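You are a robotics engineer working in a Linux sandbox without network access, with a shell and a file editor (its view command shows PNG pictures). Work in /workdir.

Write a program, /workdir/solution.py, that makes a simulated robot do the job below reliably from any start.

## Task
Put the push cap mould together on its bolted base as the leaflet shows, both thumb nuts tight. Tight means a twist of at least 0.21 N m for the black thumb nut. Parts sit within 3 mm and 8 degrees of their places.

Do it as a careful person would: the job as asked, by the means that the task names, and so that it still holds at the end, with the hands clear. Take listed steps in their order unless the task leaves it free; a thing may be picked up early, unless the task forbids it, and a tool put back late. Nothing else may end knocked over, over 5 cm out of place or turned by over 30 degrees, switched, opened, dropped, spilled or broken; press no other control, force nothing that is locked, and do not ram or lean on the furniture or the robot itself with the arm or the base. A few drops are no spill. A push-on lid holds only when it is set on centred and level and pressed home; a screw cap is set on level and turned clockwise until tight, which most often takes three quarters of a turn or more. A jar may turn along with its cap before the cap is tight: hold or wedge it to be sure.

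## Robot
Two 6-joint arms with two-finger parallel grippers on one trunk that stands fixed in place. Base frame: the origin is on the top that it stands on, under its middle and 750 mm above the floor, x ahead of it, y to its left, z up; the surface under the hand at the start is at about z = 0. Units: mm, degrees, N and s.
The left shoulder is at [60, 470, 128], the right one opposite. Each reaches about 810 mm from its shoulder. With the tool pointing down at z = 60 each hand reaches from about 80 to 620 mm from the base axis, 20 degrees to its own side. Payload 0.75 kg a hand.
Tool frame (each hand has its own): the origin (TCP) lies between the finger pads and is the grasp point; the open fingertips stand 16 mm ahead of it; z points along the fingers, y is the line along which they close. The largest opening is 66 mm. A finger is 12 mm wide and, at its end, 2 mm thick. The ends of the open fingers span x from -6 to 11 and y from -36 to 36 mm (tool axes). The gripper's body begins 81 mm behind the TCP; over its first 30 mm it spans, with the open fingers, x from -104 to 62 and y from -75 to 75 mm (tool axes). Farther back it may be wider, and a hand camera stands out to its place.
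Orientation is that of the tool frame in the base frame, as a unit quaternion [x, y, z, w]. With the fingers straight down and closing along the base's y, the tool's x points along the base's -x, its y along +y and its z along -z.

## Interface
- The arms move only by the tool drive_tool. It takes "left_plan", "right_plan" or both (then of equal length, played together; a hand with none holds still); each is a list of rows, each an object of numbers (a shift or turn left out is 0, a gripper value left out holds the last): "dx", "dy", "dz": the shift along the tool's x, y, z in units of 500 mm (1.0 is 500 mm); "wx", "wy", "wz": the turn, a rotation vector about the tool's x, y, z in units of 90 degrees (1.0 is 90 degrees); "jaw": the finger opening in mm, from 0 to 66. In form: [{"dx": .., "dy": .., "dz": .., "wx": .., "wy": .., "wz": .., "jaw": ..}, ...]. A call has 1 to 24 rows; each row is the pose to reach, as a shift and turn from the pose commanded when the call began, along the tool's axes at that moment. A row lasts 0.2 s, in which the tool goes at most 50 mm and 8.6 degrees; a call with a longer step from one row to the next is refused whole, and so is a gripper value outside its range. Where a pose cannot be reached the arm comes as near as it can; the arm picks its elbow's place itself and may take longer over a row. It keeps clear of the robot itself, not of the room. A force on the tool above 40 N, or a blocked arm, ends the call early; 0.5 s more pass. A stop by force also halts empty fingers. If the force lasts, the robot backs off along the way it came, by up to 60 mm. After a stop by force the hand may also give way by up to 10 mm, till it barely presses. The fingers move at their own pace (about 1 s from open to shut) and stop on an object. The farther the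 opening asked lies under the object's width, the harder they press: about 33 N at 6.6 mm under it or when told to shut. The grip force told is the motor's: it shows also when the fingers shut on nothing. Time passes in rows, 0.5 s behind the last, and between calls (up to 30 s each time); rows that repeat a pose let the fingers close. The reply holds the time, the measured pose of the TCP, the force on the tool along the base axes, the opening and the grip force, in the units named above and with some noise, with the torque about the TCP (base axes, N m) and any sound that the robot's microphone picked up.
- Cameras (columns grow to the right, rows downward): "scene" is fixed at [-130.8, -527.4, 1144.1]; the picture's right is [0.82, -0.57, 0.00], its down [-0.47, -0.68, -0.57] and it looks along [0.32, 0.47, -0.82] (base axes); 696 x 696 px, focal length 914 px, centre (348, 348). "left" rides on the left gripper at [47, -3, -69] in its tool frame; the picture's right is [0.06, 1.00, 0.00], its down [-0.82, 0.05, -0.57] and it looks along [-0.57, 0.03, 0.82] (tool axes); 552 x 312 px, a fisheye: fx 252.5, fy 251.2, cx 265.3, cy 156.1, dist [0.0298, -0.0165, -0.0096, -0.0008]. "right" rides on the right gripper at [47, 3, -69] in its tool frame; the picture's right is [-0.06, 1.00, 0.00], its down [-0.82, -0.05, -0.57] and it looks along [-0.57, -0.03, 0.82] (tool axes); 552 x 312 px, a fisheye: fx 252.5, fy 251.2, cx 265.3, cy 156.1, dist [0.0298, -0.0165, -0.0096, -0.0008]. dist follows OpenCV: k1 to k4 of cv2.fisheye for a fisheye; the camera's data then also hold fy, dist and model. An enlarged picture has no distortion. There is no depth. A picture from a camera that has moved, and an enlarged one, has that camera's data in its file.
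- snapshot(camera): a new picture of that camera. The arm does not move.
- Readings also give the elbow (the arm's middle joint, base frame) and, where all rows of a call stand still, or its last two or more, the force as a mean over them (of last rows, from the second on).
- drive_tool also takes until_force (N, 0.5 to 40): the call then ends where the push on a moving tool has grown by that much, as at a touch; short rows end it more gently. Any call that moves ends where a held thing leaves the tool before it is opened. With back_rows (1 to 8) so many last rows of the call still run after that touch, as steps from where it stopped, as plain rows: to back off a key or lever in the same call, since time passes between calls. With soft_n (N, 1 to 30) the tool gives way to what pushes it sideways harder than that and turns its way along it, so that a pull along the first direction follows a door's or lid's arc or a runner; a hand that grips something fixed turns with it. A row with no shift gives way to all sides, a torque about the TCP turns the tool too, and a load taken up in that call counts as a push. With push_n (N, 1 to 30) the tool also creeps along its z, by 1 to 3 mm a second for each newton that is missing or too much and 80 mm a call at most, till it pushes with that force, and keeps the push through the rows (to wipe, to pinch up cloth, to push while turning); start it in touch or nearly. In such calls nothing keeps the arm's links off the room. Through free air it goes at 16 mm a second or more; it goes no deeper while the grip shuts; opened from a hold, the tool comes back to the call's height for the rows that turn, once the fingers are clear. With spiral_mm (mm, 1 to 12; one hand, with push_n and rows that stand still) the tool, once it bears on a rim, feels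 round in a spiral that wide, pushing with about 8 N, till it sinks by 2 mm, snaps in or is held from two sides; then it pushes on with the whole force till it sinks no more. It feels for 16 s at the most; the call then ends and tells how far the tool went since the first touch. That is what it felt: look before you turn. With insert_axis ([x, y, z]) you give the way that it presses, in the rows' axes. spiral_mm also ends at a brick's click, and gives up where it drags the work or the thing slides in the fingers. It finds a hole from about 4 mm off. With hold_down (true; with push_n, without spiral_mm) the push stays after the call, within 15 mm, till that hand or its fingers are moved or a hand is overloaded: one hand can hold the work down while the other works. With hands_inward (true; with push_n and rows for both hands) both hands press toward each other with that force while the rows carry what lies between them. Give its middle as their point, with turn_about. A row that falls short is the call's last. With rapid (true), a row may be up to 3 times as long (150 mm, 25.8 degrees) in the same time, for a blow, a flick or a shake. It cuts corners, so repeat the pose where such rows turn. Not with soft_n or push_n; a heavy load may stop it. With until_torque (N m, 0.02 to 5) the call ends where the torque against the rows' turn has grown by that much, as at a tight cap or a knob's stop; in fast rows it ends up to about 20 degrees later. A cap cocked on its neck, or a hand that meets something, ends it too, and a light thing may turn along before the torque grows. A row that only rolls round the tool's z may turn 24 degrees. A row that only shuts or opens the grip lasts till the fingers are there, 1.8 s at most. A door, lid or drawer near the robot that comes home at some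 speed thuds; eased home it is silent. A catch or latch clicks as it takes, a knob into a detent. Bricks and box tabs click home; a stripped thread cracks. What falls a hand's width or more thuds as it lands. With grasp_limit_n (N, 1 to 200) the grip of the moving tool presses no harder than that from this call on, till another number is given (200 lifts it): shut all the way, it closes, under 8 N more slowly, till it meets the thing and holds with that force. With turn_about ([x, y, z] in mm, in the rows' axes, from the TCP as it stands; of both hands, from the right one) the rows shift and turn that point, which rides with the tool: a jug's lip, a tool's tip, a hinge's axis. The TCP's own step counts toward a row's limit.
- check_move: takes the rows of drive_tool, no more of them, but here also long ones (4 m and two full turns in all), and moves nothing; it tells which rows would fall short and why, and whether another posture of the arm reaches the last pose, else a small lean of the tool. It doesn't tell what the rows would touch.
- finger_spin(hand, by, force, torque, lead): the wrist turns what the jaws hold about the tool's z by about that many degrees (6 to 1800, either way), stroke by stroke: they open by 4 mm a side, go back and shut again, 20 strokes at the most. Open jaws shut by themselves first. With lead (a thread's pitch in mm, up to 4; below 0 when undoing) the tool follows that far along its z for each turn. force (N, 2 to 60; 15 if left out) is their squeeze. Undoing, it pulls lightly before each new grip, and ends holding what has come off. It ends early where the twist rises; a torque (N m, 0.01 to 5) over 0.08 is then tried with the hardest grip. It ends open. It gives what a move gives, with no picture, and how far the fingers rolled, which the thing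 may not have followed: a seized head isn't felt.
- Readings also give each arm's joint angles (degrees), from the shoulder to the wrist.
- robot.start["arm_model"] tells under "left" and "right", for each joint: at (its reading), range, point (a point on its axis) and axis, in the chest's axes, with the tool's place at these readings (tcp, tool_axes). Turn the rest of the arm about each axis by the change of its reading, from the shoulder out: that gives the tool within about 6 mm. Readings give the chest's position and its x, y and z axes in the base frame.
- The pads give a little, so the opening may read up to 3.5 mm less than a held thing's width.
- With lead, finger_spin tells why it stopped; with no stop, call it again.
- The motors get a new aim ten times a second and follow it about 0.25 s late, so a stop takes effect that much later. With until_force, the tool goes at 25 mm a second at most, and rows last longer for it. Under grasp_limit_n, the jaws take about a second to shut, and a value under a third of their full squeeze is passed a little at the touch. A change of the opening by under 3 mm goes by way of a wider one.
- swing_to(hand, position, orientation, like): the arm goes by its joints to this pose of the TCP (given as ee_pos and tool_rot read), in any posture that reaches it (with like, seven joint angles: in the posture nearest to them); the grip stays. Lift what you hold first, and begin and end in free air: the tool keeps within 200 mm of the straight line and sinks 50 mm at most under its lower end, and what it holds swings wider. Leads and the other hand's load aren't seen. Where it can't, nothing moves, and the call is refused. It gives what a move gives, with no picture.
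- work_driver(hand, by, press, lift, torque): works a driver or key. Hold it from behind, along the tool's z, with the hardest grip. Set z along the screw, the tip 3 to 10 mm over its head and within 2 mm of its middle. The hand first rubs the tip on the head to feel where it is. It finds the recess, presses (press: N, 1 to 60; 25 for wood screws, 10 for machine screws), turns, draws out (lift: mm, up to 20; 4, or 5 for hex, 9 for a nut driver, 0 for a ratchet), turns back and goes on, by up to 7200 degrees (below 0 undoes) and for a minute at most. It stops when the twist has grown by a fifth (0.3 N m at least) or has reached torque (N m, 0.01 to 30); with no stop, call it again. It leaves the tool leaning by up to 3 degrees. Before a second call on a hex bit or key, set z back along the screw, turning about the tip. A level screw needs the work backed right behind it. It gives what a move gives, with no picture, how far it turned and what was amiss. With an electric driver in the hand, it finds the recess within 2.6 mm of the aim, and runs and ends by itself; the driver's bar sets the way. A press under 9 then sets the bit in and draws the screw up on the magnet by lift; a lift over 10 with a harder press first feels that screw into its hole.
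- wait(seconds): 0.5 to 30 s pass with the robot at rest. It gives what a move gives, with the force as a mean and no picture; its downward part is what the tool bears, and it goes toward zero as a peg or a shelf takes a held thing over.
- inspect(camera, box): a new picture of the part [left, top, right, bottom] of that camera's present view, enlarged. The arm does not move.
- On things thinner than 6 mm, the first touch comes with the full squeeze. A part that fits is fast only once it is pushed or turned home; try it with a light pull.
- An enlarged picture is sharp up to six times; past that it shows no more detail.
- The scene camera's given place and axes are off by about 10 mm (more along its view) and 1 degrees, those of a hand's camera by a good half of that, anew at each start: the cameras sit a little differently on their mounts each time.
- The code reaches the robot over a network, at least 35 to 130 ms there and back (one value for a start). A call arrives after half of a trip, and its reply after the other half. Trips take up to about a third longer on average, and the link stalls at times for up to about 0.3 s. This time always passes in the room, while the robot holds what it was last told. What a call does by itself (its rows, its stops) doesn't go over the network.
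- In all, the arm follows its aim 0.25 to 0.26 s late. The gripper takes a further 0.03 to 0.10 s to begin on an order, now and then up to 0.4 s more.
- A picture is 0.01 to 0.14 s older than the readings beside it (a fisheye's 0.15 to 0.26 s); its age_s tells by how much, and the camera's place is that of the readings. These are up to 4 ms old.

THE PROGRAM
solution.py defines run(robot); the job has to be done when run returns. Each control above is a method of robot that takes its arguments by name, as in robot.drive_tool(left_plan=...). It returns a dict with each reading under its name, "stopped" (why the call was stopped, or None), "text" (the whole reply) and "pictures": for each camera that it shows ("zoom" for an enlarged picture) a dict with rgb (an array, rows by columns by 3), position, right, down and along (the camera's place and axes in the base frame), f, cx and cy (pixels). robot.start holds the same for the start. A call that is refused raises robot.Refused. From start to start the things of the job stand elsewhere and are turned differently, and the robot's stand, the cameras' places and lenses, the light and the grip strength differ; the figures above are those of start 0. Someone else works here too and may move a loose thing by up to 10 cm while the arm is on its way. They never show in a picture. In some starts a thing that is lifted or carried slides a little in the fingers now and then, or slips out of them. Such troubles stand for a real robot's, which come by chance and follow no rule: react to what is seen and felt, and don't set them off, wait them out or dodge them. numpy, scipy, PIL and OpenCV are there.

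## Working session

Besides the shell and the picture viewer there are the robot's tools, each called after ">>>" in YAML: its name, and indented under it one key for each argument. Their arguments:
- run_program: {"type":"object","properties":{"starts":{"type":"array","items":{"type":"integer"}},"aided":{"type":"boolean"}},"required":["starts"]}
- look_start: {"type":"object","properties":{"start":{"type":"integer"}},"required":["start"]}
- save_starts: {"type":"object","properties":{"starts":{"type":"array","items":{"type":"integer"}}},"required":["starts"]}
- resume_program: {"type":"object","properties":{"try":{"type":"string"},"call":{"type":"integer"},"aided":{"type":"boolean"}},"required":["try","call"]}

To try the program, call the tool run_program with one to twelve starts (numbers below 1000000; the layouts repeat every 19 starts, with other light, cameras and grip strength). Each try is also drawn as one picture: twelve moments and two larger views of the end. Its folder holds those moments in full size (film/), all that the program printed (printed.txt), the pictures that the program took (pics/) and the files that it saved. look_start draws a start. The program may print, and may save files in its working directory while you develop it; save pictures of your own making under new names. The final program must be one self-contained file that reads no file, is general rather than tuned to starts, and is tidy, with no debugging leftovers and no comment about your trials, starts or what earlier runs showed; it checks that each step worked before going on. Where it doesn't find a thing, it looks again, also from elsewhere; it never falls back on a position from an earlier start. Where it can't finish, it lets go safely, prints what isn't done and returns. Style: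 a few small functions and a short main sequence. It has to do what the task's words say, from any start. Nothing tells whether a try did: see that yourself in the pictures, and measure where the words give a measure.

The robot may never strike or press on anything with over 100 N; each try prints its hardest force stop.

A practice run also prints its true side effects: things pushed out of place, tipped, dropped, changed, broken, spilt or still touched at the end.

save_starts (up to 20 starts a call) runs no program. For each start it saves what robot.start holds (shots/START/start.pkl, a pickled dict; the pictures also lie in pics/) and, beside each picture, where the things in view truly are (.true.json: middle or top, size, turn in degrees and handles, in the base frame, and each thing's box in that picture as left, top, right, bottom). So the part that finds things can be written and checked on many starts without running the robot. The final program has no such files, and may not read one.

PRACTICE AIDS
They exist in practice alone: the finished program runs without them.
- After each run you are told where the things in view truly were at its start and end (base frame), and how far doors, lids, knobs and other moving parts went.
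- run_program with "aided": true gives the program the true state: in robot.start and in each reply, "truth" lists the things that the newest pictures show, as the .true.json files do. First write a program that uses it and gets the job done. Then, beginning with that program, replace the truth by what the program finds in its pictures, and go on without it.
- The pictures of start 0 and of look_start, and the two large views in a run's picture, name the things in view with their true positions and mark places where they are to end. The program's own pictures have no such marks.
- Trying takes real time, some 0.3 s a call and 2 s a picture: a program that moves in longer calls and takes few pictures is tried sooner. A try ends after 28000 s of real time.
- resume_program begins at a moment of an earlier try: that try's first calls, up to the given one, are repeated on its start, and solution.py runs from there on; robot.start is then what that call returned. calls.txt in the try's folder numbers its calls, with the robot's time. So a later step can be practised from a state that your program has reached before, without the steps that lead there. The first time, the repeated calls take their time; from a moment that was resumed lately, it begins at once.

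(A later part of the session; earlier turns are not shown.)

```bash
cd /workdir && cat src/a_geom.py src/b_parts.py src/c_view.py
```

```text
"""Puts the push cap mould together. The hand cameras measure every pose by fitting shape models to edges."""
import contextlib
import copy
import functools
import itertools
from dataclasses import dataclass

import cv2
import numpy as np
from scipy import fft
from scipy.optimize import least_squares
from scipy.spatial.transform import Rotation

inv, norm = np.linalg.inv, np.linalg.norm


# ---------------------------------------------------------------- poses (4 x 4 matrices; mm and degrees)

def pose(at=(0, 0, 0), turn=(0, 0, 0)):
    T = np.eye(4)
    T[:3, :3], T[:3, 3] = cv2.Rodrigues(np.radians(np.array(turn, float)))[0], at
    return T


def frame(at, rotation):
    return pose(at, rotation.as_rotvec(degrees=True))


def upright(x, y, z=0, yaw=0):
    return pose((x, y, z), (0, 0, yaw))


def raised(T, by):
    return pose((0, 0, by)) @ T


def apply(T, points):
    return np.asarray(points, float) @ T[:3, :3].T + T[:3, 3]


def turn_of(T):
    return Rotation.from_matrix(T[:3, :3]).as_rotvec(degrees=True)


def yaw_of(T):
    return np.degrees(np.arctan2(T[1, 0], T[0, 0]))


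def tilt_of(T):
    return np.degrees(np.arccos(T[2, 2].clip(-1, 1)))


def nudged(T, by):
    """T shifted by by[:3] and turned about its own origin by by[3:]."""
    out = pose(turn=by[3:]) @ T
    out[:3, 3] = T[:3, 3] + by[:3]
    return out


def gap(A, B):
    """The nudge that takes B to A."""
    return np.r_[A[:3, 3] - B[:3, 3], turn_of(A @ inv(B))]


def swing(a, b):
    """The shortest turn from direction a to direction b."""
    axis = np.cross(a, b)
    return axis / (norm(axis) + 1e-12) * np.degrees(np.arctan2(norm(axis), np.dot(a, b)))


# ---------------------------------------------------------------- shapes

def quad(x0, x1, y0, y1, z):
    return [(x0, y0, z), (x1, y0, z), (x1, y1, z), (x0, y1, z)]


def box(x0, x1, y0, y1, z0, z1):
    return quad(x0, x1, y0, y1, z0) + quad(x0, x1, y0, y1, z1)


def slab(length, width, height, bevel=.45):
    x, y = length / 2, width / 2
    return quad(-x, x, -y, y, 0) + quad(bevel - x, x - bevel, bevel - y, y - bevel, height)


def pair(x, *rest):
    return [(x, *rest), (-x, *rest)]


def line(a, b, step):
    a, along = np.array(a, float), np.subtract(b, a)
    n = max(1, int(norm(along) / step))
    return np.c_[a + np.outer((np.arange(n) + .5) / n, along), np.tile(along / norm(along), (n, 1))]


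def ring(x, y, r, z, step):
    a = np.linspace(0, 2 * np.pi, max(10, int(6.3 * r / step)), endpoint=False)
    return np.c_[x + r * np.cos(a), y + r * np.sin(a), z + 0 * a, -np.sin(a), np.cos(a), 0 * a]


def faces(corners):
    """Outward normals and offsets of a block's six faces."""
    c = corners[np.array([(0, 1, 2, 3), (4, 5, 6, 7), (0, 1, 5, 4), (1, 2, 6, 5), (2, 3, 7, 6), (3, 0, 4, 7)])]
    n = np.cross(c[:, 2] - c[:, 0], c[:, 3] - c[:, 1])
    n *= (np.sign((n * (c.mean(1) - corners.mean(0))).sum(1)) / norm(n, axis=1))[:, None]
    return n, (n * c.mean(1)).sum(1)


def corners_of(shape, T):
    return apply(T, np.vstack(shape.hulls()))


class Shape:
    """Convex blocks (8 corners), upright rods (x, y, r, z0, z1, top's r) and the rims of holes (x, y, r, z)."""

    def __init__(self, blocks=(), rods=(), rims=()):
        self.blocks, self.rods, self.rims = [np.array(b, float) for b in blocks], list(rods), list(rims)
        self.faces = [faces(b) for b in self.blocks]

    def joined(self, other, x, y, z):
        return Shape(self.blocks + [b + (x, y, z) for b in other.blocks],
                     self.rods + [np.add(r, (x, y, 0, z, z, 0)) for r in other.rods],
                     self.rims + [np.add(r, (x, y, 0, z)) for r in other.rims])

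    def hulls(self):
        """The corners of each solid."""
        return self.blocks + [np.vstack([ring(x, y, r, z, 5)[:, :3] for z in ends]) for x, y, r, *ends, _ in self.rods]

    def outline(self, eye, step):
        """Points on the edges and silhouettes for this eye, and the edges' directions there."""
        out = [line(c[i], c[j], step) for c in self.blocks for k in range(4)
               for i, j in ((k, (k + 1) % 4), (k + 4, (k + 1) % 4 + 4), (k, k + 4))]
        out += [ring(*rim, step) for rim in self.rims]
        for x, y, r, z0, z1, top in self.rods:
            out += [ring(x, y, r, z0, step), ring(x, y, top, z1, step)]
            away = np.hypot(eye[0] - x, eye[1] - y)
            if away > r and z1 - z0 > 5:
                for a in np.arctan2(eye[1] - y, eye[0] - x) + np.arccos(r / away) * np.array([1, -1]):
                    foot = x + r * np.cos(a), y + r * np.sin(a)
                    out.append(line((*foot, z0), (*foot, z1 - r + top), step))
        return np.hsplit(np.vstack(out), 2)

    def hides(self, points, eye, grow=-.1):
        ray = eye - points + 1e-7
        hidden = np.zeros(len(points), bool)
        for n, offset in self.faces:
            rate = ray @ n.T
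            t = (offset + grow - points @ n.T) / rate
            hidden |= np.where(rate < 0, t, 0).max(1).clip(0) < np.where(rate > 0, t, 1).min(1).clip(None, 1)
        flat = (ray[:, :2] ** 2).sum(1)
        for x, y, r, z0, z1, _ in self.rods:
            off = points[:, :2] - (x, y)
            mid = -(off * ray[:, :2]).sum(1) / flat
            half = np.sqrt((mid ** 2 - ((off ** 2).sum(1) - (r + grow) ** 2) / flat).clip(0))
            t = (np.array([[z0 - grow], [z1 + grow]]) - points[:, 2]) / ray[:, 2]
            hidden |= np.maximum(mid - half, t.min(0)).clip(0) < np.minimum(mid + half, t.max(0)).clip(None, 1)
        return hidden


# ---------------------------------------------------------------- the mould and the hand

@dataclass(eq=False)
class Kind:
    name: str
    colour: tuple           # of its top face, in middling light
    shape: Shape
    height: float           # of its top face
    width: float = 0        # between the fingers
    grip: float = 0         # height of the fingertips above its foot
    seats: tuple = ()       # along the base
    level: float = 0        # of its foot above the table, once seated
    entries: tuple = ()     # heights above the seat at which it meets something that guides it
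    tilts: tuple = ()       # of its axis, as it may lie after a fall
    thread: float = 0       # the last stretch to its seat, which it goes by being turned

    @property
    def round(self):
        return not self.shape.blocks

    def rests(self):
        """The poses in which it may rest on the table with its middle over the origin; the upright one first."""
        poses = [pose(turn=(tilt, 0, 0)) @ pose((0, 0, -self.height / 2)) for tilt in (0, *self.tilts)]
        return [raised(T, -corners_of(self.shape, T)[:, 2].min()) for T in poses]

    def face(self):
        """Points on its top face."""
        if self.round:
            bore = sum(rim[2] for rim in self.shape.rims[:1])
            return ring(0, 0, (bore + self.shape.rods[-1][5]) / 2, self.height, 3)[:, :3]
        a, b, c, d = self.shape.blocks[0][4:] * (.93, .8, 1)
        return np.vstack([line(a, b, 8), line(c, d, 8)])[:, :3]


def plate(length, height, rims):
    return Shape([slab(length, 56, height)], rims=[(x, 0, r, height) for x, r in rims]), height, 56


def turned(bore, *stages):
    height = stages[-1][2]
    return Shape((), [(0, 0, *stage) for stage in stages], [(0, 0, bore, z) for z in (0, height) if bore]), height


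BASE = Kind("base", (170, 160, 155),
            Shape([slab(209, 82.4, 16, 0)],
                  pair(64, 0, 5.9, 16, 103.8, 4.45) + pair(64, 0, 4, 103.8, 122, 3) + pair(43, 0, 2.9, 16, 41.6, 1.6)
                  + pair(94.2, 30, 4.6, 16, 20.4, 4.6) + pair(94.2, -30, 4.6, 16, 20.4, 4.6)), 16)
RACK = Kind("rack", (254, 248, 238), Shape([slab(170, 36, 24, 0)], pair(74.5, 0, 5.2, 24, 26.5, 5.2),
                                           [(x, 0, 7.1, 24) for x in (-50, 0, 50)]), 24)
PIN = Kind("ejector pin", (190, 182, 174), *turned(0, (6.5, 0, 5, 6.2), (4, 5, 69.6, 2.85)),
           8, 47, (-27, 27), 22, (6,), (92,))
NUT = Kind("black thumb nut", (78, 73, 72), *turned(4.4, (9, 0, 4, 9), (14, 4, 15, 13.3)),
           28, 2, (-64, 64), 105, (10,), (90, 180), 7.5)
STEPS = (
    Kind("black ejector plate", (78, 73, 72), *plate(100, 12, pair(43, 4.1) + pair(27, 7.7)),
         2.5, (0,), 16, (26,)),
    PIN,
    Kind("blue retainer plate", (85, 130, 190), *plate(100, 10, pair(43, 4.1) + pair(27, 5.2)),
         1.8, (0,), 28, (63, 14)),
    Kind("red buffer", (235, 92, 72), *turned(4.7, (10, 0, 22, 10)),
         20, 6, (-27, 27), 38, (53,), (90,)),
    Kind("grey spacer", (106, 100, 95), *turned(6.6, (12.5, 0, 45, 12.45)),
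         25, 26, (-64, 64), 16, (106, 88), (90,)),
    Kind("silver core plate", (248, 235, 222), *plate(160, 16, pair(64, 7.1) + pair(27, 16.2)),
         2.5, (0,), 61, (61, 43, 30)),
    Kind("copper core", (200, 112, 66), *turned(4.55, (15, 0, 8, 15), (11, 8, 22, 9.05)),
         22, 10, (-27, 27), 69, (22, 8), (107, 180)),
    Kind("gold cavity plate", (222, 178, 100), *plate(160, 20, pair(64, 9.9) + [(0, 6.6)]),
         3, (0,), 77, (45, 14)),
    Kind("brass guide bush", (215, 158, 50), *turned(6.35, (9, 0, 18, 9), (12, 18, 26, 12)),
         24, 19.5, (-64, 64), 79, (43, 25, 18), (80.5, 180)),
    Kind("steel sprue bush", (213, 203, 192), *turned(5.7, (6, 0, 19, 6), (11, 19, 30, 11), (10.9, 30, 31, 10)),
         22, 21, (0,), 78, (19,), (75, 90, 180)),
    NUT,
)
PINCH = np.array([3, 0, 10])  # the middle of the fingertips, in the tool's axes


def fingers(opening):
    y = opening / 2
    finger = np.array(quad(-1.6, 8.4, y - .2, y + 1.3, 16) + quad(-36.5, 26.7, y + 9.7, y + 45.2, -79))
    return Shape([finger, finger * (1, -1, 1)])


@functools.cache
def hand_points(opening):
    """Points all over the fingers and the undersides of the rail and the two cameras."""
    bodies = [box(-38, 30, -75, 75, -81, -111), box(33, 59, -15, 15, -61, -111),
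              [(-106, -26, -90), (-50, -26, -108), (-50, 26, -108), (-106, 26, -90)] + quad(-112, -50, -26, 26, -140)]
    lines = [line(a, b, 6) for c in fingers(opening).blocks + Shape(bodies).blocks
             for i, j, k, m in ((0, 1, 3, 2), (0, 1, 4, 5), (1, 2, 5, 6), (2, 3, 6, 7), (3, 0, 7, 4))
             for a, b in zip(np.linspace(c[i], c[j], 8), np.linspace(c[k], c[m], 8))]
    return np.vstack([points[:, :3] for points in lines] + fingers(opening).blocks)


def pointing(lean=0):
    """The tool pointing down, leant about the line along which its fingers close."""
    return pose(turn=(0, 180 + lean, 0))


def grasp(kind, lean, aside=-3):
    """The tool's pose as seen from a part that it holds; the pads lie a little aside of the tool's axis."""
    tilt = np.radians(min(abs(lean), 90))
    return pose((0, 0, kind.grip + 5 * (np.cos(tilt) + np.sin(tilt)))) @ pointing(lean) @ pose((aside, 0, -11))


# ---------------------------------------------------------------- pictures

def camera_pose(picture):
    return frame(picture["position"], Rotation.from_matrix(np.c_[picture["right"], picture["down"], picture["along"]]))


def sample(image, uv):
    flat = uv.reshape(-1, 2).astype("f4")
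    grid = np.vstack([flat, np.zeros((1000 - len(flat) % 1000, 2), "f4")]).reshape(-1, 1000, 2)
    values = cv2.remap(image, grid, None, cv2.INTER_LINEAR).reshape(-1, *image.shape[2:])
    return values[:len(flat)].reshape(uv.shape[:-1] + image.shape[2:])


def is_green(colours):
    red, green, blue = np.moveaxis(colours, -1, 0)
    return (green > 1.05 * red + 2) & (green > .95 * blue)


def grain(image, blur, floor):
    """Edge directions as unit complex numbers of twice the angle; faint edges give shorter ones."""
    soft = cv2.GaussianBlur(np.log(image + 25), (0, 0), blur)
    slope = (cv2.Sobel(soft, -1, 1, 0, ksize=1) + 1j * cv2.Sobel(soft, -1, 0, 1, ksize=1)) / 2
    return (slope ** 2).sum(2) / ((abs(slope) ** 2).sum(2) + floor ** 2)


def match(spectrum, uv, normals):
    """For every shift (wrapping round) of these edge points, how well they agree with a grain's spectrum."""
    mark = np.zeros(spectrum.shape, "c8")
    col, row = np.round(uv).astype(int).T
    np.add.at(mark, (row % mark.shape[0], col % mark.shape[1]), (normals @ (1, 1j)) ** 2 / len(uv))
    return fft.ifft2(spectrum * fft.fft2(mark).conj()).real


class View:
    """An enlarged picture. T is the camera's pose, open marks the pixels that the hand does not cover."""

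    def __init__(self, picture, T):
        self.T = T
        self.f, self.centre = picture["f"], np.array([picture["cx"], picture["cy"]]) - .5
        self.image = cv2.GaussianBlur(np.asarray(picture["rgb"], "f4"), (0, 0), .7)
        self.grain = grain(self.image, 1.2, .03)
        self.open = np.pad(np.ones(np.subtract(self.image.shape[:2], 8), "f4"), 4)

    def moved(self, T):
        twin = copy.copy(self)
        twin.T, twin.open = T, self.open.copy()
        return twin

    @property
    def eye(self):
        return self.T[:3, 3]

    def project(self, points):
        p = (points - self.eye) @ self.T[:3, :3]
        return self.centre + self.f * p[..., :2] / np.maximum(p[..., 2:], 1)

    def ray(self, uv):
        return self.T[:3, :3] @ np.r_[(uv - self.centre) / self.f, 1]

    def landing(self, uv, z):
        ray = self.ray(uv)
        return self.eye + ray * (z - self.eye[2]) / ray[2]

    def without(self, shape, T, margin=4):
        """This view with a shape masked out."""
        twin = self.moved(self.T)
        for corners in shape.hulls():
            hull = cv2.convexHull(self.project(apply(T, corners)).astype("i4"))
            cv2.fillConvexPoly(twin.open, hull, 0)
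            cv2.polylines(twin.open, [hull], True, 0, 2 * margin)
        return twin

    def sees(self, points, others=()):
        seen = sample(self.open, self.project(points)) > .99
        for shape, T in others:
            seen &= ~shape.hides(apply(inv(T), points), apply(inv(T), self.eye))
        return seen

    def colours(self, points):
        return sample(self.image, self.project(points))

    def edges(self, shape, T, others=(), spacing=3):
        """The edge points that should show: their places, pixels and normals in the picture."""
        eye = apply(inv(T), self.eye)
        points, along = shape.outline(eye, spacing * norm(eye) / self.f)
        seen = ~shape.hides(points, eye) & self.sees(apply(T, points), others)
        points, ahead = apply(T, points[seen]), apply(T, (points + .01 * along)[seen])
        uv = self.project(points)
        normals = (self.project(ahead) - uv)[:, ::-1] * (1, -1)
        return points, uv, normals / norm(normals, axis=1, keepdims=True)

    def slide(self, shape, T, reach, others=()):
        """T moved across the line of sight, by up to reach mm, to where its edges agree best."""
        _, uv, normals = self.edges(shape, T, others)
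        if len(uv) < 12:
            return T
        score = fft.fftshift(match(fft.fft2(np.pad(self.grain * self.open, (0, 88))), uv, normals))
        shifts = np.moveaxis(np.indices(score.shape)[::-1], 0, 2) - np.array(score.shape[::-1]) // 2
        near = norm(shifts, axis=2) <= reach * self.f / norm(T[:3, 3] - self.eye)
        turn = swing(self.ray(uv.mean(0)), self.ray(uv.mean(0) + shifts[near][score[near].argmax()]))
        return pose(self.eye, turn) @ pose(-self.eye) @ T

    def shifted(self, shape, T, reach, others=()):
        """Like slide, for a thing that stays on the table."""
        return pose(self.landing(self.project(self.slide(shape, T, reach, others)[:3, 3]), T[2, 3]), turn_of(T))

    def steps(self, uv, normals, reach):
        """Colour steps along each normal: their offsets in pixels and their strengths (0 to 1)."""
        offsets = np.arange(-reach - 2, reach + 3.)
        profile = sample(self.image, uv[:, None] + offsets[:, None] * normals[:, None])
        size = norm(profile[:, 2:] - profile[:, :-2], axis=2)
        a, b, c = size[:, :-2], size[:, 1:-1], size[:, 2:]
        strength = ((b > a) & (b >= c)) * b ** 2 / (b ** 2 + (.12 * profile[:, 2:-2].mean(2) + 3) ** 2)
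        return offsets[2:-2] + ((c - a) / np.maximum(4 * b - 2 * a - 2 * c, 1e-6)).clip(-.5, .5), strength

    def fit(self, shape, guess, spread, others=(), reaches=(10, 5, 3)):
        """The pose that lays the shape on the picture's edges, the share found, and its information matrix."""
        T, prior = guess, np.diag(1 / np.square(spread))
        for reach in reaches:
            points, uv, normals = self.edges(shape, T, others)
            if len(uv) < 12:
                return guess, 0., np.zeros((6, 6))
            moved = [self.project(apply(nudged(T, d) @ inv(T), points)) for d in np.eye(6) / 100]
            J = 100 * ((moved - uv) * normals).sum(2).T
            offsets, strength = self.steps(uv, normals, reach)
            change, pull = np.zeros(6), prior @ gap(T, guess)
            for width in np.geomspace(reach / 2, max(.7, reach / 8), 8):
                vote = strength * np.exp(-.5 * ((offsets - (J @ change)[:, None]) / width) ** 2)
                support = vote.sum(1)
                weight = 1 / (support + .15) / (2 * width) ** 2
                information = (J.T * weight * support) @ J
                change = np.linalg.solve(information + prior, J.T @ (weight * (vote * offsets).sum(1)) - pull)
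            T = nudged(T, change)
        return T, support.clip(0, 1).mean(), information

    def agreement(self, shape, T, others=()):
        """How well (up to 1) the picture bears out each edge point of a shape, in place and in direction."""
        _, uv, normals = self.edges(shape, T, others)
        if len(uv) < 6:
            return np.zeros(1)
        offsets, strength = self.steps(uv, normals, 3)
        support = (strength * np.exp(-.5 * (offsets / max(.8, .3 * self.f / norm(T[:3, 3] - self.eye))) ** 2)).sum(1)
        col, row = np.round(uv).astype(int).T
        return support.clip(0, 1) * np.cos(np.angle(self.grain[row, col] / (normals @ (1, 1j)) ** 2))

    def proof(self, shape, T, others=()):
        return self.agreement(shape, T, others).mean()

    def likeness(self, kind, T, others=()):
        """How much (up to 1) this looks like a thing of that kind, by its edges and its tint."""
        face = apply(T, kind.face * (1, 1, 1 if tilt_of(T) < 45 else .6))
        shown = face[self.sees(face, others)]
        if not len(shown):
            return 0.
        lit = np.outer(np.geomspace(.45, max(kind.colour) / 40, 30), kind.colour).clip(0, 255)
        tint = norm(np.log((lit + 10) / (np.median(self.colours(shown), 0) + 10)), axis=1).min()
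        return self.proof(kind.shape, T, others) * min(1, .4 + len(shown) / len(face)) - 1.5 * max(0, tint - .15)

    def patches(self):
        """The middles of whatever stands out from the mat and has about the size of a round part."""
        odd = cv2.medianBlur((~is_green(self.image) * self.open).astype("u1"), 3)
        for corner, size in cv2.connectedComponentsWithStats(odd)[2][1:, :4].reshape(-1, 2, 2):
            if 15 < norm(self.landing(corner, 10) - self.landing(corner + size, 10)) < 100:
                yield corner + size / 2 - .5

    def postures(self, kind, uv):
        """Every way in which a round part may rest on the table with its middle at this pixel."""
        for rest in kind.rests:
            x, y, _ = self.landing(uv, apply(rest, (0, 0, kind.height / 2))[2])
            for yaw in range(0, 360 if abs(rest[2, 2]) < .9 else 1, 10):
                yield upright(x, y, 0, yaw) @ rest

    def search(self, kinds, cell=1.6, size=384):
        """Rough poses of whatever looks like the top face of one of these kinds standing on the table."""
        above = self.moved(pose(self.eye, (180, 0, 0)))
        above.f, middle = self.eye[2] / cell, self.landing(np.divide(self.open.shape, 2), 0)
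        above.centre = above.centre + size / 2 - above.project(middle)
        rows, cols = (np.indices((size, size)) - size / 2) * cell
        source = self.project(middle + np.dstack([cols, -rows, 0 * rows]))
        shown = cv2.erode(sample(self.open, source), np.ones((5, 5)))
        spectrum = fft.fft2(grain(sample(self.image, source), .7, .04) * shown)
        for kind in kinds:
            points, along = kind.shape.outline((0, 0, 1e4), cell)
            face = abs(points[:, 2] - kind.height) < .01
            yaws, scores = range(0, 1 if kind.round else 180, 3), []
            for T in (upright(*middle[:2], 0, yaw) for yaw in yaws):
                uv = above.project(apply(T, points[face])) - above.project(apply(T, (0, 0, kind.height)))
                scores.append(match(spectrum, uv, (along[face] @ T[:2, :3].T)[:, ::-1]))
            best = np.max(scores, 0)
            peaks = np.argwhere((best == cv2.dilate(best, np.ones((13, 13)))) & (best > .3))
            for row, col in sorted(peaks, key=lambda peak: -best[tuple(peak)])[:14 if kind.round else 2]:
                x, y, _ = above.landing(np.array([col, row]), kind.height)
                yield kind, upright(x, y, 0, yaws[np.argmax([score[row, col] for score in scores])])
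```

```bash
cd /workdir && cat src/d_arm.py src/e_bench.py
```

```text
# ---------------------------------------------------------------- an arm

UPPER_ARM, FOREARM, HAND, REACH = 305.9, 300., 199.7, 588.


class Setback(Exception):
    """A step did not work."""


class Defeat(Exception):
    """The job cannot be finished."""


def row(T, jaw=None):
    """A shift and turn as the robot takes it."""
    values = np.r_[T[:3, 3] / 500, turn_of(T) / 90].tolist() + [jaw] * (jaw is not None)
    return dict(zip(("dx", "dy", "dz", "wx", "wy", "wz", "jaw"), values))


class Arm:
    """Works in true poses: the joints truly stand at their readings plus offsets, which the camera measures."""

    def __init__(self, robot, side):
        self.robot, self.side, self.lens = robot, side, robot.start["pictures"][side]
        self.sign = 1 if side == "left" else -1
        self.shoulder = np.array([60., 470 * self.sign, 128])
        self.offsets, self.usual_offsets, self.held = np.zeros(6), np.zeros(6), None
        self.slack = np.array([.25, .55, .35, .03, .05, .27])
        self.note(robot.start)
        self.restart()
        self.mount = inv(self.tool) @ camera_pose(self.lens)

    def note(self, reply):
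        reading = frame(reply[self.side + "_ee_pos"], Rotation.from_quat(reply[self.side + "_tool_rot"]))
        self.read, self.opening = self.joints(reading), reply[self.side + "_opening"]
        return reply

    def restart(self):
        self.heading, self.wish = np.zeros(6), self.read
        self.aim = self.place(self.read + self.lead(self.read))

    @property
    def meant(self):
        """Where the tool would be if nothing held it back."""
        return self.place(self.wish + self.offsets)

    @property
    def tool(self):
        return self.place(self.read + self.offsets)

    def wrist(self, T):
        return T[:3, 3] - HAND * T[:3, 2] - self.shoulder

    def joints(self, T):
        wrist = self.wrist(T)
        bend = np.arccos(np.clip((wrist @ wrist - UPPER_ARM ** 2 - FOREARM ** 2) / (2 * UPPER_ARM * FOREARM), -1, 1))
        lean = np.arctan2(norm(wrist[:2]), wrist[2]) - np.angle(UPPER_ARM + FOREARM * np.exp(1j * bend))
        arm = np.degrees([np.arctan2(wrist[1], wrist[0]), lean, bend])
        R = pose(turn=(0, -arm[1] - arm[2], 0)) @ pose(turn=(0, 0, -arm[0])) @ T
        return np.r_[arm, np.degrees(np.arctan2([R[1, 2], norm(R[:2, 2]), R[2, 1]], [R[0, 2], R[2, 2], -R[2, 0]]))]

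    def place(self, joints):
        T = pose(self.shoulder)
        for angle, axis, length in zip(joints, (2, 1, 1, 2, 1, 2), (0, 0, UPPER_ARM, FOREARM, 0, HAND)):
            T = T @ pose((0, 0, length), angle * np.eye(3)[axis])
        return T

    def drawn_in(self, T, radius=np.inf):
        """T, leant back till the wrist can bend so, and moved in till it is within reach and within that radius."""
        for _ in range(3):
            joints = self.joints(T)
            joints[4] -= 1.5 * max(0, joints[4] - self.offsets[4] - 123)
            T = pose(T[:3, 3], turn_of(self.place(joints)))
        x, y, z = self.wrist(T)
        share = min(1, min(radius, np.sqrt(REACH ** 2 - z ** 2)) / np.hypot(x, y))
        return upright(x * (share - 1), y * (share - 1)) @ T

    def strain(self, T):
        """How awkward a pose is; infinite where the arm cannot take it."""
        stretch, (_, _, bend, twist, pitch, roll) = norm(self.wrist(T)), abs(self.joints(T) - self.offsets)
        if stretch > REACH or bend > 150 or twist > 70 or not 20 < pitch < 122 or roll > 165:
            return np.inf
        return max(0, stretch - 565) / 40 + (twist / 60) ** 2 + (roll / 200) ** 2

    def lead(self, joints):
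        """How far the command must run ahead of the joints, against their load and their friction."""
        load = np.dot(np.sin(np.radians(np.cumsum(joints[1:3]))), (UPPER_ARM, FOREARM)) / 400 - 1
        sag = np.array([0, -.8 - 1.35 * load, -.5 - .3 * load, 0, 0, 0])
        return sag + self.heading * self.slack * (1, 1 + .55 * load, 1 + .3 * load, 1, 1, 1)

    def follow(self, route, pace=45, jaw=None, free=True):
        """Runs through these joint angles at pace mm a row, easing in and out. Free: it touches nothing."""
        route = np.vstack([self.wish + self.offsets, route])
        route = np.vstack([route[:1]] + [np.linspace(a, b, int(abs(b - a).max() / 3) + 2)[1:]
                                         for a, b in zip(route, route[1:])])
        legs = np.array([gap(b, a) for a, b in itertools.pairwise(map(self.place, route))])
        marks = np.cumsum(np.r_[0, np.maximum(norm(legs[:, :3], axis=1) / pace, norm(legs[:, 3:], axis=1) / 7.5)])
        count = int(marks[-1] + (2.99 if pace > 20 else 1.99))
        speeds = np.minimum(np.arange(count) + .5, np.arange(count)[::-1] + .5).clip(0, 2 if pace > 20 else 1)
        stops = np.cumsum(np.r_[0, speeds]) / speeds.sum() * marks[-1]
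        rows = np.array([np.interp(stops, marks, angles) for angles in route.T]).T - self.offsets
        bias, before, aims = self.joints(self.aim) - self.wish - self.lead(self.wish), self.heading, []
        self.heading = before * (np.ptp(rows, axis=0) > 1e-6)
        for a, b in itertools.pairwise(rows):
            self.heading = np.clip(self.heading + 5 * (b - a) / self.slack, -1, 1)
            aims.append(self.place(b + bias + self.lead(b)))
        self.send(aims + 2 * aims[-1:], jaw)
        self.wish = self.read if free else rows[-1]
        if pace > 20:
            self.slack *= np.exp(.05 * (self.heading - before) * ((rows[-1] - self.read) / self.slack).clip(-1, 1))

    def send(self, aims, jaw=None, **options):
        chain = [self.aim]
        for aim in aims:
            step = gap(aim, chain[-1])
            count = int(max(norm(step[:3]) / 49, norm(step[3:]) / 8.4)) + 1
            chain += [nudged(chain[-1], step * (k + 1) / count) for k in range(count)]
        for batch in np.array_split(chain[1:], (len(chain) + 18) // 20):
            plan = [row(T, jaw) for T in inv(self.aim) @ batch]
            reply = self.note(self.robot.drive_tool(**{self.side + "_plan": plan}, **options))
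            self.aim = batch[-1]
            if reply["stopped"] or "out of reach" in reply["text"]:
                self.restart()
                raise Setback(reply["stopped"] or f"the {self.side} arm fell short")

    def straight(self, start, goal):
        step = gap(goal, start)
        shares = np.linspace(0, 1, int(norm(step) / 8) + 2)[1:]
        return [self.joints(self.drawn_in(nudged(start, share * step))) for share in shares]

    def move(self, goal, pace=30, **options):
        self.follow(self.straight(self.meant, goal), pace, **options)

    def settle(self, goal, jaw=None):
        """Goes to the goal and corrects till it is roughly there."""
        for _ in range(3):
            self.move(goal, 15, jaw=jaw)
            if norm(gap(goal, self.tool) / (1.8, 1.8, 4, .7, .7, 1.2)) < 1:
                break

    def miss(self, goal, tool=None):
        """How far the fingertips, or the foot of what they hold, are from their goal: x, y, z and yaw."""
        tip = self.held.T if self.held else pose(PINCH)
        return gap(goal @ tip, (self.tool if tool is None else tool) @ tip)[[0, 1, 2, 5]]

    def nudge(self, by, free=True):
        """Shifts that point by the shoulder and the wrist alone, which answer small orders best."""
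        joints, used = self.wish + self.offsets, np.eye(6)[[3, 4, 1, 5]]
        J = 10 * np.transpose([self.miss(self.place(joints + d / 10), self.meant) for d in used])
        if by[2] == 0:
            J[2] = 0, 0, 1, 0
        self.follow([joints + np.linalg.solve(J, by) @ used], 7, free=free)

    def creep(self, goal, within=.7, yaw_within=2.):
        """Closes in on a goal a few millimetres below."""
        for _ in range(5):
            x, y, z, yaw = self.miss(goal)
            if np.hypot(x, y) < within and z > -1.5 and abs(yaw) < yaw_within:
                break
            self.nudge((.75 * x, .75 * y, .85 * z * (z < -1), yaw * (abs(yaw) > yaw_within)))
            if norm(self.miss(goal) - (x, y, z, yaw)) < .2:
                break

    def press(self, depth, aside=(0, 0)):
        """Aims this far below where the tool is."""
        self.nudge((*aside, -self.miss(self.meant)[2] - depth, 0), free=False)

    def rock(self, radius):
        """Stirs with the wrist, in circles that widen to the radius and close again."""
        turns = np.linspace(0, 4 * np.pi, 15)
        swings = np.degrees(radius / HAND) * abs(np.sin(turns / 4)) ** .6 * np.exp(1j * turns)
        self.send([self.place(self.joints(self.aim) + (0, 0, 0, s.real, s.imag, 0)) for s in swings[1:]])

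    def correct(self, seen, true, information):
        """Changes the joint offsets so that a fixed thing is seen where it truly is."""
        J = 100 * np.array([gap(self.place(self.read + self.offsets + d) @ inv(self.tool) @ seen, seen)
                            for d in np.eye(6) / 100]).T
        weight = information @ inv(np.eye(6) + np.diag([.1, .1, .1, .15, .15, .1]) ** 2 @ information)
        self.offsets = self.offsets + np.linalg.solve(J.T @ weight @ J + np.eye(6) / .4 ** 2,
                                                      J.T @ weight @ gap(true, seen))

    def jaws(self, opening):
        self.send([self.aim], float(opening))

    def grips(self, kind):
        return -5 < self.opening - kind.width < 9

    def roll(self, by, first=None, last=None, **options):
        """Turns the hand about its axis, with openings to take first and last; returns the twist against it."""
        rows = [{"wz": angle / 90} for angle in np.linspace(0, by, int(abs(by) / 23) + 2)[1:].tolist()]
        if first is not None:
            rows = [{"jaw": first}, *rows, rows[-1], {**rows[-1], "jaw": last}]
        reply = self.note(self.robot.drive_tool(**{self.side + "_plan": rows}, **options))
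        self.aim, self.wish = self.aim @ upright(0, 0, 0, by), self.wish + (0, 0, 0, 0, 0, by)
        if reply["stopped"]:
            self.restart()
        return np.inf if reply["stopped"] else -np.dot(reply[self.side + "_torque"], self.aim[:3, 2])

    def look(self, points, margin=.05):
        """An enlarged picture of these points."""
        camera, lens = self.tool @ self.mount, self.lens
        seen = apply(inv(camera), points)
        flat = (seen[:, :2] / seen[:, 2:].clip(1)).clip(-1.1, 1.1)
        half = np.ptp(flat, axis=0).max() / 2 + margin
        corners = (flat.min(0) + flat.max(0)) / 2 + half * np.array([(-1, -1), (1, -1), (-1, 1), (1, 1)])
        K = np.array([[lens["f"], 0, lens["cx"]], [0, lens["fy"], lens["cy"]], [0, 0, 1]])
        u, v = cv2.fisheye.distortPoints(corners[None], K, np.array(lens["dist"]))[0].T
        size = np.array(np.shape(lens["rgb"])[1::-1])
        low = np.clip([u[::2].max(), v[:2].max()], 0, size - 40)
        high = np.clip([u[1::2].min(), v[2:].min()], low + 40, size)
        reply = self.robot.inspect(camera=self.side, box=[int(edge) for edge in (*low, *high)])
        view = View(reply["pictures"]["zoom"], camera)
        view.arm, view.read = self, self.read
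        return view


# ---------------------------------------------------------------- what lies on the table

CELL, CORNER, CELLS = 2.5, np.array([-240., -760.]), (416, 608)
LEAFLET_SLOPE = 2.
ROBOT = Shape([box(-240, x, -24, 24, 0, z) for x, z in ((23, 125), (14, 160), (4, 220), (-16, 600))],
              [(0, 0, r, 0, z, r) for r, z in ((49, 54), (44, 66), (33, 100))]
              + [(60, y, r, 0, z, r) for y in (-470, 470) for r, z in ((95, 12), (68, 170))])


@dataclass(eq=False)
class Thing:
    kind: Kind
    T: np.ndarray
    score: float = 1
    handled: bool = False

    def lies_in(self, other):
        if self.kind is PIN:
            return other.kind is not RACK and norm(gap(self.T, other.T)[:2]) < 15
        foot = apply(inv(other.T) @ self.T, self.kind.face * (1, 1, 0))
        return other.kind.shape.hides(foot, np.array([0, 0, 1e4]), 4).mean() > .3


def cells(points):
    return ((points[..., :2] - CORNER) / CELL).round().clip(0, np.subtract(CELLS, 1)).astype("i4")


def widened(grid, by):
    size = 2 * round(by / CELL) + 1
    return cv2.dilate(grid.astype("f4"), cv2.getStructuringElement(cv2.MORPH_ELLIPSE, (size, size)))


class Bench:
    """The things found so far, and a map of where the table was seen bare, covered, or covered by the leaflet."""

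    def __init__(self):
        self.base, self.mould, self.things, self.mistakes = None, BASE.shape, [], []
        self.wanted = {RACK: 1} | {kind: len(kind.seats) for kind in STEPS}
        self.ground = np.dstack([np.moveaxis(np.indices(CELLS), 0, 2) * CELL + CORNER, np.zeros(CELLS)])
        self.bare, self.covered, self.bright = np.zeros((3, *CELLS), bool)

    def standing(self, but=None):
        return [(self.mould, self.base)] + [(t.kind.shape, t.T) for t in self.things if t is not but]

    def stock(self, kind):
        return [thing for thing in self.things if thing.kind is kind]

    def missing(self):
        return [kind for kind, count in self.wanted.items() if len(self.stock(kind)) < count]

    def appraise(self, view, kind, guess):
        others = self.standing()
        T = view.fit(kind.shape, guess, (3, 3, 1.5, .4, .4, 3), others, (5, 3))[0]
        doubts = sum(wrong.kind is kind and norm(gap(T, wrong.T)[:2]) < 12 for wrong in self.mistakes)
        score = view.likeness(kind, T, others) - .12 * doubts
        return Thing(kind, nudged(guess, gap(T, guess) * (1, 1, 0, 0, 0, 1)), score)

    def adopt(self, candidates, least):
        """Fills the gaps in the stock with the likeliest of these, where nothing else stands."""
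        for new in sorted(candidates, key=lambda thing: -thing.score):
            if new.score > least and new.kind in self.missing() and not any(map(new.lies_in, self.things)):
                self.things.append(new)

    def strays(self, view, kind):
        """What might be a fallen part of this kind; all the more where the table was bare before."""
        vacant = self.room() > 0
        for uv in self.unexplained(view).patches():
            for T in view.postures(kind, uv):
                thing = self.appraise(view, kind, view.shifted(kind.shape, T, 5))
                thing.score += .45 * vacant[tuple(cells(corners_of(kind.shape, thing.T)).T)].mean() - .3
                yield thing

    def take_stock(self, views, fallen=None):
        """Looks in these views for the missing things; one of the fallen kind may lie any way up."""
        kinds = [kind for kind in self.missing() if kind is not PIN]
        guesses = [(view, *guess) for view in views for guess in self.unexplained(view).search(kinds)]
        strays = [thing for view in views if fallen and fallen.round for thing in self.strays(view, fallen)]
        self.adopt([*itertools.starmap(self.appraise, guesses), *strays], .4)
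        holes = [rack.T @ upright(x, 0, 4) for rack in self.stock(RACK) for x, *_ in RACK.shape.rims]
        self.adopt([self.appraise(view, PIN, hole) for view in views for hole in holes], .22)
        for view in views:
            self.chart(view)
        self.bare |= widened(self.heights(), 8) > 0

    def unexplained(self, view):
        """The view without the things that are known."""
        for shape, T in self.standing():
            if view.sees(corners_of(shape, T)).any():
                view = view.without(shape, T)
        return view

    def chart(self, view):
        colours, seen = view.colours(self.ground), self.unexplained(view).sees(self.ground)
        self.bare |= seen & is_green(colours)
        self.covered |= seen & (self.ground[..., 0] > 130)
        self.bright |= seen & (colours.min(2) > 150)

    def heights(self, but=None):
        heights = np.zeros(CELLS, "f4")
        solids = [apply(T, c) for shape, T in self.standing(but) + [(ROBOT, pose())] for c in shape.hulls()]
        for corners in sorted(solids, key=lambda c: c[:, 2].max()):
            cv2.fillConvexPoly(heights, cv2.convexHull(cells(corners)[:, ::-1].copy()), corners[:, 2].max())
        return heights

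    def room(self):
        """How far the table is known to be free round each cell."""
        return CELL * cv2.distanceTransform((self.bare & (self.heights() == 0)).astype("u1"), cv2.DIST_L2, 5)

    def skyline(self, but=None):
        """Returns a function that tells how badly points come too near to anything but that thing."""
        covered = widened(widened(self.bare | ~self.covered, 8) == 0, 8) > 0
        paper = cv2.morphologyEx(widened(self.bright, 15) * covered, cv2.MORPH_OPEN, np.ones((3, 90)))
        heights = np.maximum(self.heights(but), (LEAFLET_SLOPE * CELL * np.cumsum(widened(paper, 5), 0)).clip(0, 290))
        layers = [(widened(heights, margin), cost) for margin, cost in ((2.5, 20), (5, 2), (10, .5))]
        unknown = widened(covered & (heights == 0) & (widened(paper, 20) == 0), 5)

        def crowding(points):
            at, z = tuple(cells(points).T), points[:, 2].clip(0) + 1.5
            return (sum(cost * np.tanh((layer[at] - z).max().clip(0) / 6) for layer, cost in layers)
                    + 3 * (unknown[at] * (1 - z / 200).clip(0) ** 2).max())
        return crowding
```

```bash
cd /workdir && cat src/f_scout.py src/g_plan.py
```

```text
# ---------------------------------------------------------------- getting about and finding things

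CLEAR = 138.  # what travels at this height passes over the posts
VIEWPOINTS = ((140, -15), (280, 0), (420, 8), (420, 33), (420, 58), (420, 85),
              (280, 120), (280, 85), (140, 100), (140, 42), (280, 42))  # radius and bearing from a shoulder


class Scout:
    def __init__(self, robot):
        self.robot, self.bench = robot, Bench()
        self.arms = [Arm(robot, side) for side in ("left", "right")]
        self.busy, self.rounds = None, itertools.cycle(((0, 270), (14, 220), (-12, 245)))

    def body(self, arm):
        """Points on the hand and on what it holds."""
        points = hand_points(round(arm.opening))
        if arm.held:
            points = np.vstack([points, apply(arm.held.T, arm.held.kind.shape.outline((0, 0, 0), 5)[0])])
        return points

    def aloft(self, arm, T, spare=0):
        return arm.drawn_in(raised(T, max(0, CLEAR + spare - apply(T, self.body(arm))[:, 2].min())))

    def travel(self, arm, goal, jaw=None):
        """Up, across and down to the goal, with the other arm out of the way."""
        if self.busy not in (None, arm):
            self.park(self.busy)
        self.busy = arm
        droop = 35 if arm.held and not arm.held.kind.round else 0  # a plate may tip between the fingers
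        start, end, body = self.aloft(arm, arm.tool, droop), self.aloft(arm, goal, droop), self.body(arm)
        crowding = self.bench.skyline() if self.bench.base is not None else lambda points: 0
        routes = [[arm.joints(T) for T in (start, arm.drawn_in(start, radius), arm.drawn_in(end, radius), end)]
                  for radius in (600, 450, 380, 310, 240)]
        across = min(routes, key=lambda route: round(max(crowding(apply(arm.place(joints), body))
                                                         for joints in np.linspace(*route[1:3], 20)), 1))
        arm.follow(arm.straight(arm.tool, start) + across + arm.straight(end, goal), jaw=jaw)

    def outpost(self, arm, radius, bearing, height=270):
        return upright(*arm.shoulder[:2], height, -arm.sign * bearing) @ upright(radius, 0) @ pointing()

    def park(self, arm):
        self.travel(arm, self.outpost(arm, 250, 5))
        self.busy = None

    def look(self, arm, points, margin=.05):
        return arm.look(points, margin).without(fingers(arm.opening), arm.tool)

    def find_camera(self, arm):
        """Measures from the open fingers where the camera sits on the hand."""
        for bearing in (5, 35, 60):
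            self.travel(arm, self.outpost(arm, 250, bearing), 66.)
            shape = fingers(66)
            view = arm.look(apply(arm.tool, box(-25, 8, -56, 56, -5, 16)), 0).moved(arm.mount)
            guesses = [view.slide(shape, pose(arm.mount[:3, 2] * depth), 22) for depth in range(-21, 22, 3)]
            fits = [view.fit(shape, pose(apply(T, PINCH) - PINCH), (5, 5, 5, .4, .4, .4), (), (20, 10, 5))
                    for T in guesses]
            T, share, _ = max(fits, key=lambda fit: fit[1])
            if share > .55:
                arm.mount = inv(T) @ arm.mount
                return
        raise Setback(f"the {arm.side} camera does not show the fingers")

    def glance(self, arm, tool):
        """A wide picture of the table from this pose."""
        self.travel(arm, tool, 66.)
        return self.look(arm, apply(arm.tool, [(47, -180, 270), (47, 180, 270), (-200, 0, 270)]), 0)

    def find_base(self, views):
        found = []
        for view in views:
            for _, T in view.search([BASE]):
                T = view.fit(BASE.shape, T, (10, 10, 10, 3, 3, 3), reaches=(20, 10, 5, 3))[0]
                found.append(Thing(BASE, T, view.proof(BASE.shape, T)))
        best = max(found, key=lambda thing: thing.score, default=None)
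        if not best or best.score < .5:
            raise Setback("the base was not found")
        return upright(*best.T[:2, 3], 0, yaw_of(best.T))

    def sight_base(self, arm, base):
        """Sees the base from four sides: the joint readings, and the base as seen from the tool."""
        bearing, sightings = arm.joints(base @ pointing())[0], []
        for x, y, height, roll in ((-120, 0, 175, -80), (0, -110, 215, 0), (0, 110, 215, 0), (0, 0, 175, 80)):
            tool = upright(*base[:2, 3], 0, bearing) @ upright(x, y, height, roll) @ pointing()
            self.travel(arm, arm.drawn_in(tool, 490))
            view = self.look(arm, corners_of(BASE.shape, base), .12)
            guesses = [view.slide(BASE.shape, base @ upright(0, 0, 0, yaw), 70) for yaw in (-6, -2, 2, 6)]
            T, share, _ = max((view.fit(BASE.shape, T, (10, 10, 10, 3, 3, 3), reaches=(20, 12, 8, 5, 3, 3))
                               for T in guesses), key=lambda fit: fit[1])
            if share > .55:
                sightings.append((arm, arm.read, inv(arm.tool) @ T))
        if len(sightings) < 3:
            raise Setback(f"the {arm.side} camera does not show the base")
        return sightings

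    def calibrate(self, base):
        """Finds the joint offsets, and the place of the base, with which all sightings agree."""
        sightings = [s for arm in self.arms[::-1] for s in self.sight_base(arm, base)]

        def misfit(x):
            self.arms[0].offsets, self.arms[1].offsets = x[:6], x[6:12]
            self.bench.base = base @ upright(x[12], x[13], 0, x[14])
            gaps = [gap(arm.place(read + arm.offsets) @ seen, self.bench.base) for arm, read, seen in sightings]
            return np.r_[x[:12] / 2.5, np.ravel(np.divide(gaps, (.7, .7, .7, .3, .3, .15)))]
        if misfit(least_squares(misfit, np.zeros(15), loss="soft_l1", f_scale=2).x).std() > 1.7:
            raise Setback("the sightings of the base disagree")
        for arm in self.arms:
            arm.usual_offsets = arm.offsets

    def survey(self):
        """Measures the cameras and the arms, and finds the base and the parts."""
        views, (turn, height) = [], next(self.rounds)
        self.park(self.arms[1])
        for arm in self.arms:
            self.find_camera(arm)
            views += [self.glance(arm, self.outpost(arm, r, bearing + turn, height)) for r, bearing in VIEWPOINTS]
        self.calibrate(self.find_base(views))
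        self.bench.take_stock([v.moved(v.arm.place(v.read + v.arm.offsets) @ v.arm.mount) for v in views])
        self.search(self.bench.base, 2 * len(VIEWPOINTS))
        return True

    def search(self, near, count, fallen=None):
        """Looks for what is missing from so many fresh viewpoints, the nearest to that pose first."""
        turn, height = next(self.rounds)
        posts = [(arm, self.outpost(arm, r, bearing + turn, height)) for arm in self.arms for r, bearing in VIEWPOINTS]
        for arm, tool in sorted(posts, key=lambda post: norm(gap(post[1] @ upright(-50, 0), near)[:2]))[:count]:
            if self.bench.missing():
                self.bench.take_stock([self.glance(arm, tool)], fallen)


# ---------------------------------------------------------------- choosing how to hold things

HOPELESS = 12.  # a stance that costs more than this would hit something
HANDY = 380.    # the distance from its shoulder at which an arm works best


@dataclass(eq=False)
class Stance:
    """How an arm stands to a part: grip is the tool's pose as seen from the part."""
    cost: float
    arm: Arm
    grip: np.ndarray


def cheapest(stances):
    return min(stances, key=lambda stance: stance.cost)


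def rest_for(kind, grip):
    """The most upright pose in which a part can be set down with this grip."""
    return next((rest for rest in kind.rests if 180 - tilt_of(grip) < tilt_of(rest) + 66), kind.rests[-1])


def eased(held):
    """The grip with which to set a held part down: where it hangs too steeply, the table turns it back."""
    grip, lean = inv(held.T), np.degrees(np.arctan2(held.T[0, 2], -held.T[2, 2]))
    limit = tilt_of(rest_for(held.kind, grip)) + (52 if held.kind.round else 20)
    return grip @ pose(PINCH, (0, np.clip(lean, -limit, limit) - lean, 0)) @ pose(-PINCH)


def grounding(tool):
    """How badly a leaning hand's cameras come too near to the table."""
    points = hand_points(40)
    return (max(0, 12 - apply(tool, points[points[:, 2] < -40])[:, 2].min()) / 6) ** 2


class Planner(Scout):
    def __init__(self, robot):
        super().__init__(robot)
        self.mishaps = []

    def trouble(self, arm, kind, tool, rise, crowding):
        """What speaks against holding a part with the tool at this pose and lifting it by rise."""
        cost = arm.strain(tool) if abs(tool[2, 1]) < .15 else np.inf
        if cost < np.inf:
            hand = apply(tool, hand_points(min(66, kind.width + 14)))
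            from_shoulder = norm(hand[:, :2] - arm.shoulder[:2], axis=1).min()
            cost += arm.strain(raised(tool, rise)) + crowding(hand) + (max(0, 118 - from_shoulder) / 12) ** 2
            cost += grounding(tool) + sum(norm(gap(tool, T) / (25, 25, 70, 10, 10, 25)) < 1 for T in self.mishaps)
        return cost

    def stance(self, arm, kind, T, grip, rise, crowding):
        """The best side from which to hold a part at T by this grip."""
        stances = []
        axis = apply(inv(self.bench.base) @ T, line((0, 0, 20), (0, 0, 20 + kind.height), 3)[:, :3])
        for yaw in range(0, 360, 15 if kind.round else 180):
            tool = T @ upright(0, 0, 0, yaw) @ grip
            tool = raised(tool, max(0, 7.8 - apply(tool, PINCH)[2]))
            cost = self.trouble(arm, kind, tool, rise, crowding)
            if cost < np.inf and (kind is PIN or T[2, 3] < 10):
                eye = apply(inv(self.bench.base) @ raised(tool, 20), arm.mount[:3, 3])
                cost += 3 * BASE.shape.hides(axis, eye, 6).mean()
            stances.append(Stance(cost, arm, inv(T) @ tool))
        return cheapest(stances)

    def plan(self, thing, seat):
        """How to take a thing; and how to take it anew, if it must first be set down on the way to its seat."""
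        kind, crowding, options = thing.kind, self.bench.skyline(thing), []
        leans = (-12, -20, -28, -36) + (0, 6, 12, 20, 28, 36) * (kind is not PIN)
        for arm, lean, shift in itertools.product(self.arms, leans, (0,) if kind.round else (0, -32, 32)):
            grip = upright(shift, 0) @ grasp(kind, lean)
            take = self.stance(arm, kind, thing.T, grip, 35, crowding)
            put = self.stance(arm, kind, seat, grip, CLEAR - kind.level, crowding)
            take.cost += (lean / 25) ** 2 + abs(shift) / 10
            put.cost += (lean / 30) ** 2 + abs(shift) / 10
            options.append((take, put))
        take, put = min(options, key=lambda pair: pair[0].cost + pair[1].cost)
        first, last = (cheapest(stances) for stances in zip(*options))
        if first.cost + last.cost > 2 * HOPELESS:
            raise Setback(f"no way was found to reach the {kind.name}")
        if take.cost + put.cost <= first.cost + last.cost + (10 if kind is PIN or thing.handled else 1.5):
            return take, None
        return first, last

    def plan_righting(self, thing):
        """How to take a fallen thing so as to give it a quarter turn; or, failing that, to lay it more handily."""
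        kind, crowding, tilt, options = thing.kind, self.bench.skyline(thing), tilt_of(thing.T), []
        for arm, side, lean in itertools.product(self.arms, (1, -1), (0, 15, -15, *range(30, 60, 4))):
            take = self.stance(arm, kind, thing.T, grasp(kind, side * (tilt - lean)), 35, crowding)
            rest, grip = rest_for(kind, take.grip), eased(Thing(kind, inv(take.grip)))
            put = self.stance(arm, kind, upright(*arm.shoulder[:2] + (HANDY, 0)) @ rest, grip, 35, lambda points: 0)
            take.cost += put.cost + norm(gap(grip, take.grip)[3:]) / 4 + HOPELESS * (tilt - tilt_of(rest) < 45)
            options.append((take, Stance(0, arm, grasp(kind, -tilt_of(rest) / 1.65))))
        take, then = min(options, key=lambda pair: pair[0].cost)
        if take.cost > 3 * HOPELESS:
            raise Setback(f"no way was found to reach the fallen {kind.name}")
        return take, then

    def free_spot(self, arm, then):
        """A pose on the bare table for the held part, from which it can be taken with that stance."""
        kind, crowding = arm.held.kind, self.bench.skyline()
        spots = self.bench.ground[::8, ::8][self.bench.room()[::8, ::8] > (40 if kind.round else 50)]
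        stances = Stance(0, arm, eased(arm.held)), then
        reach = np.max([abs(norm(spots[:, :2] - s.arm.shoulder[:2], axis=1) - HANDY) for s in stances], 0)
        footprint, options = kind.shape.outline((0, 0, 0), 5)[0] * (1.15, 1.3, 1), []
        for x, y, _ in spots[np.argsort(reach)[:60]]:
            spot = upright(x, y, 0, arm.joints(upright(x, y) @ pointing())[0]) @ rest_for(kind, stances[0].grip)
            down, up = (self.stance(s.arm, kind, spot, s.grip, 70, crowding) for s in stances)
            cost = down.cost + up.cost + crowding(apply(spot, footprint)) + norm(gap(spot, self.bench.base)[:2]) / 500
            options.append((cost, spot @ down.grip @ inv(stances[0].grip)))
        cost, spot = min(options, key=lambda option: option[0], default=(np.inf, None))
        if cost > 2 * HOPELESS:
            raise Setback(f"there is no room to set the {kind.name} down")
        return spot
```

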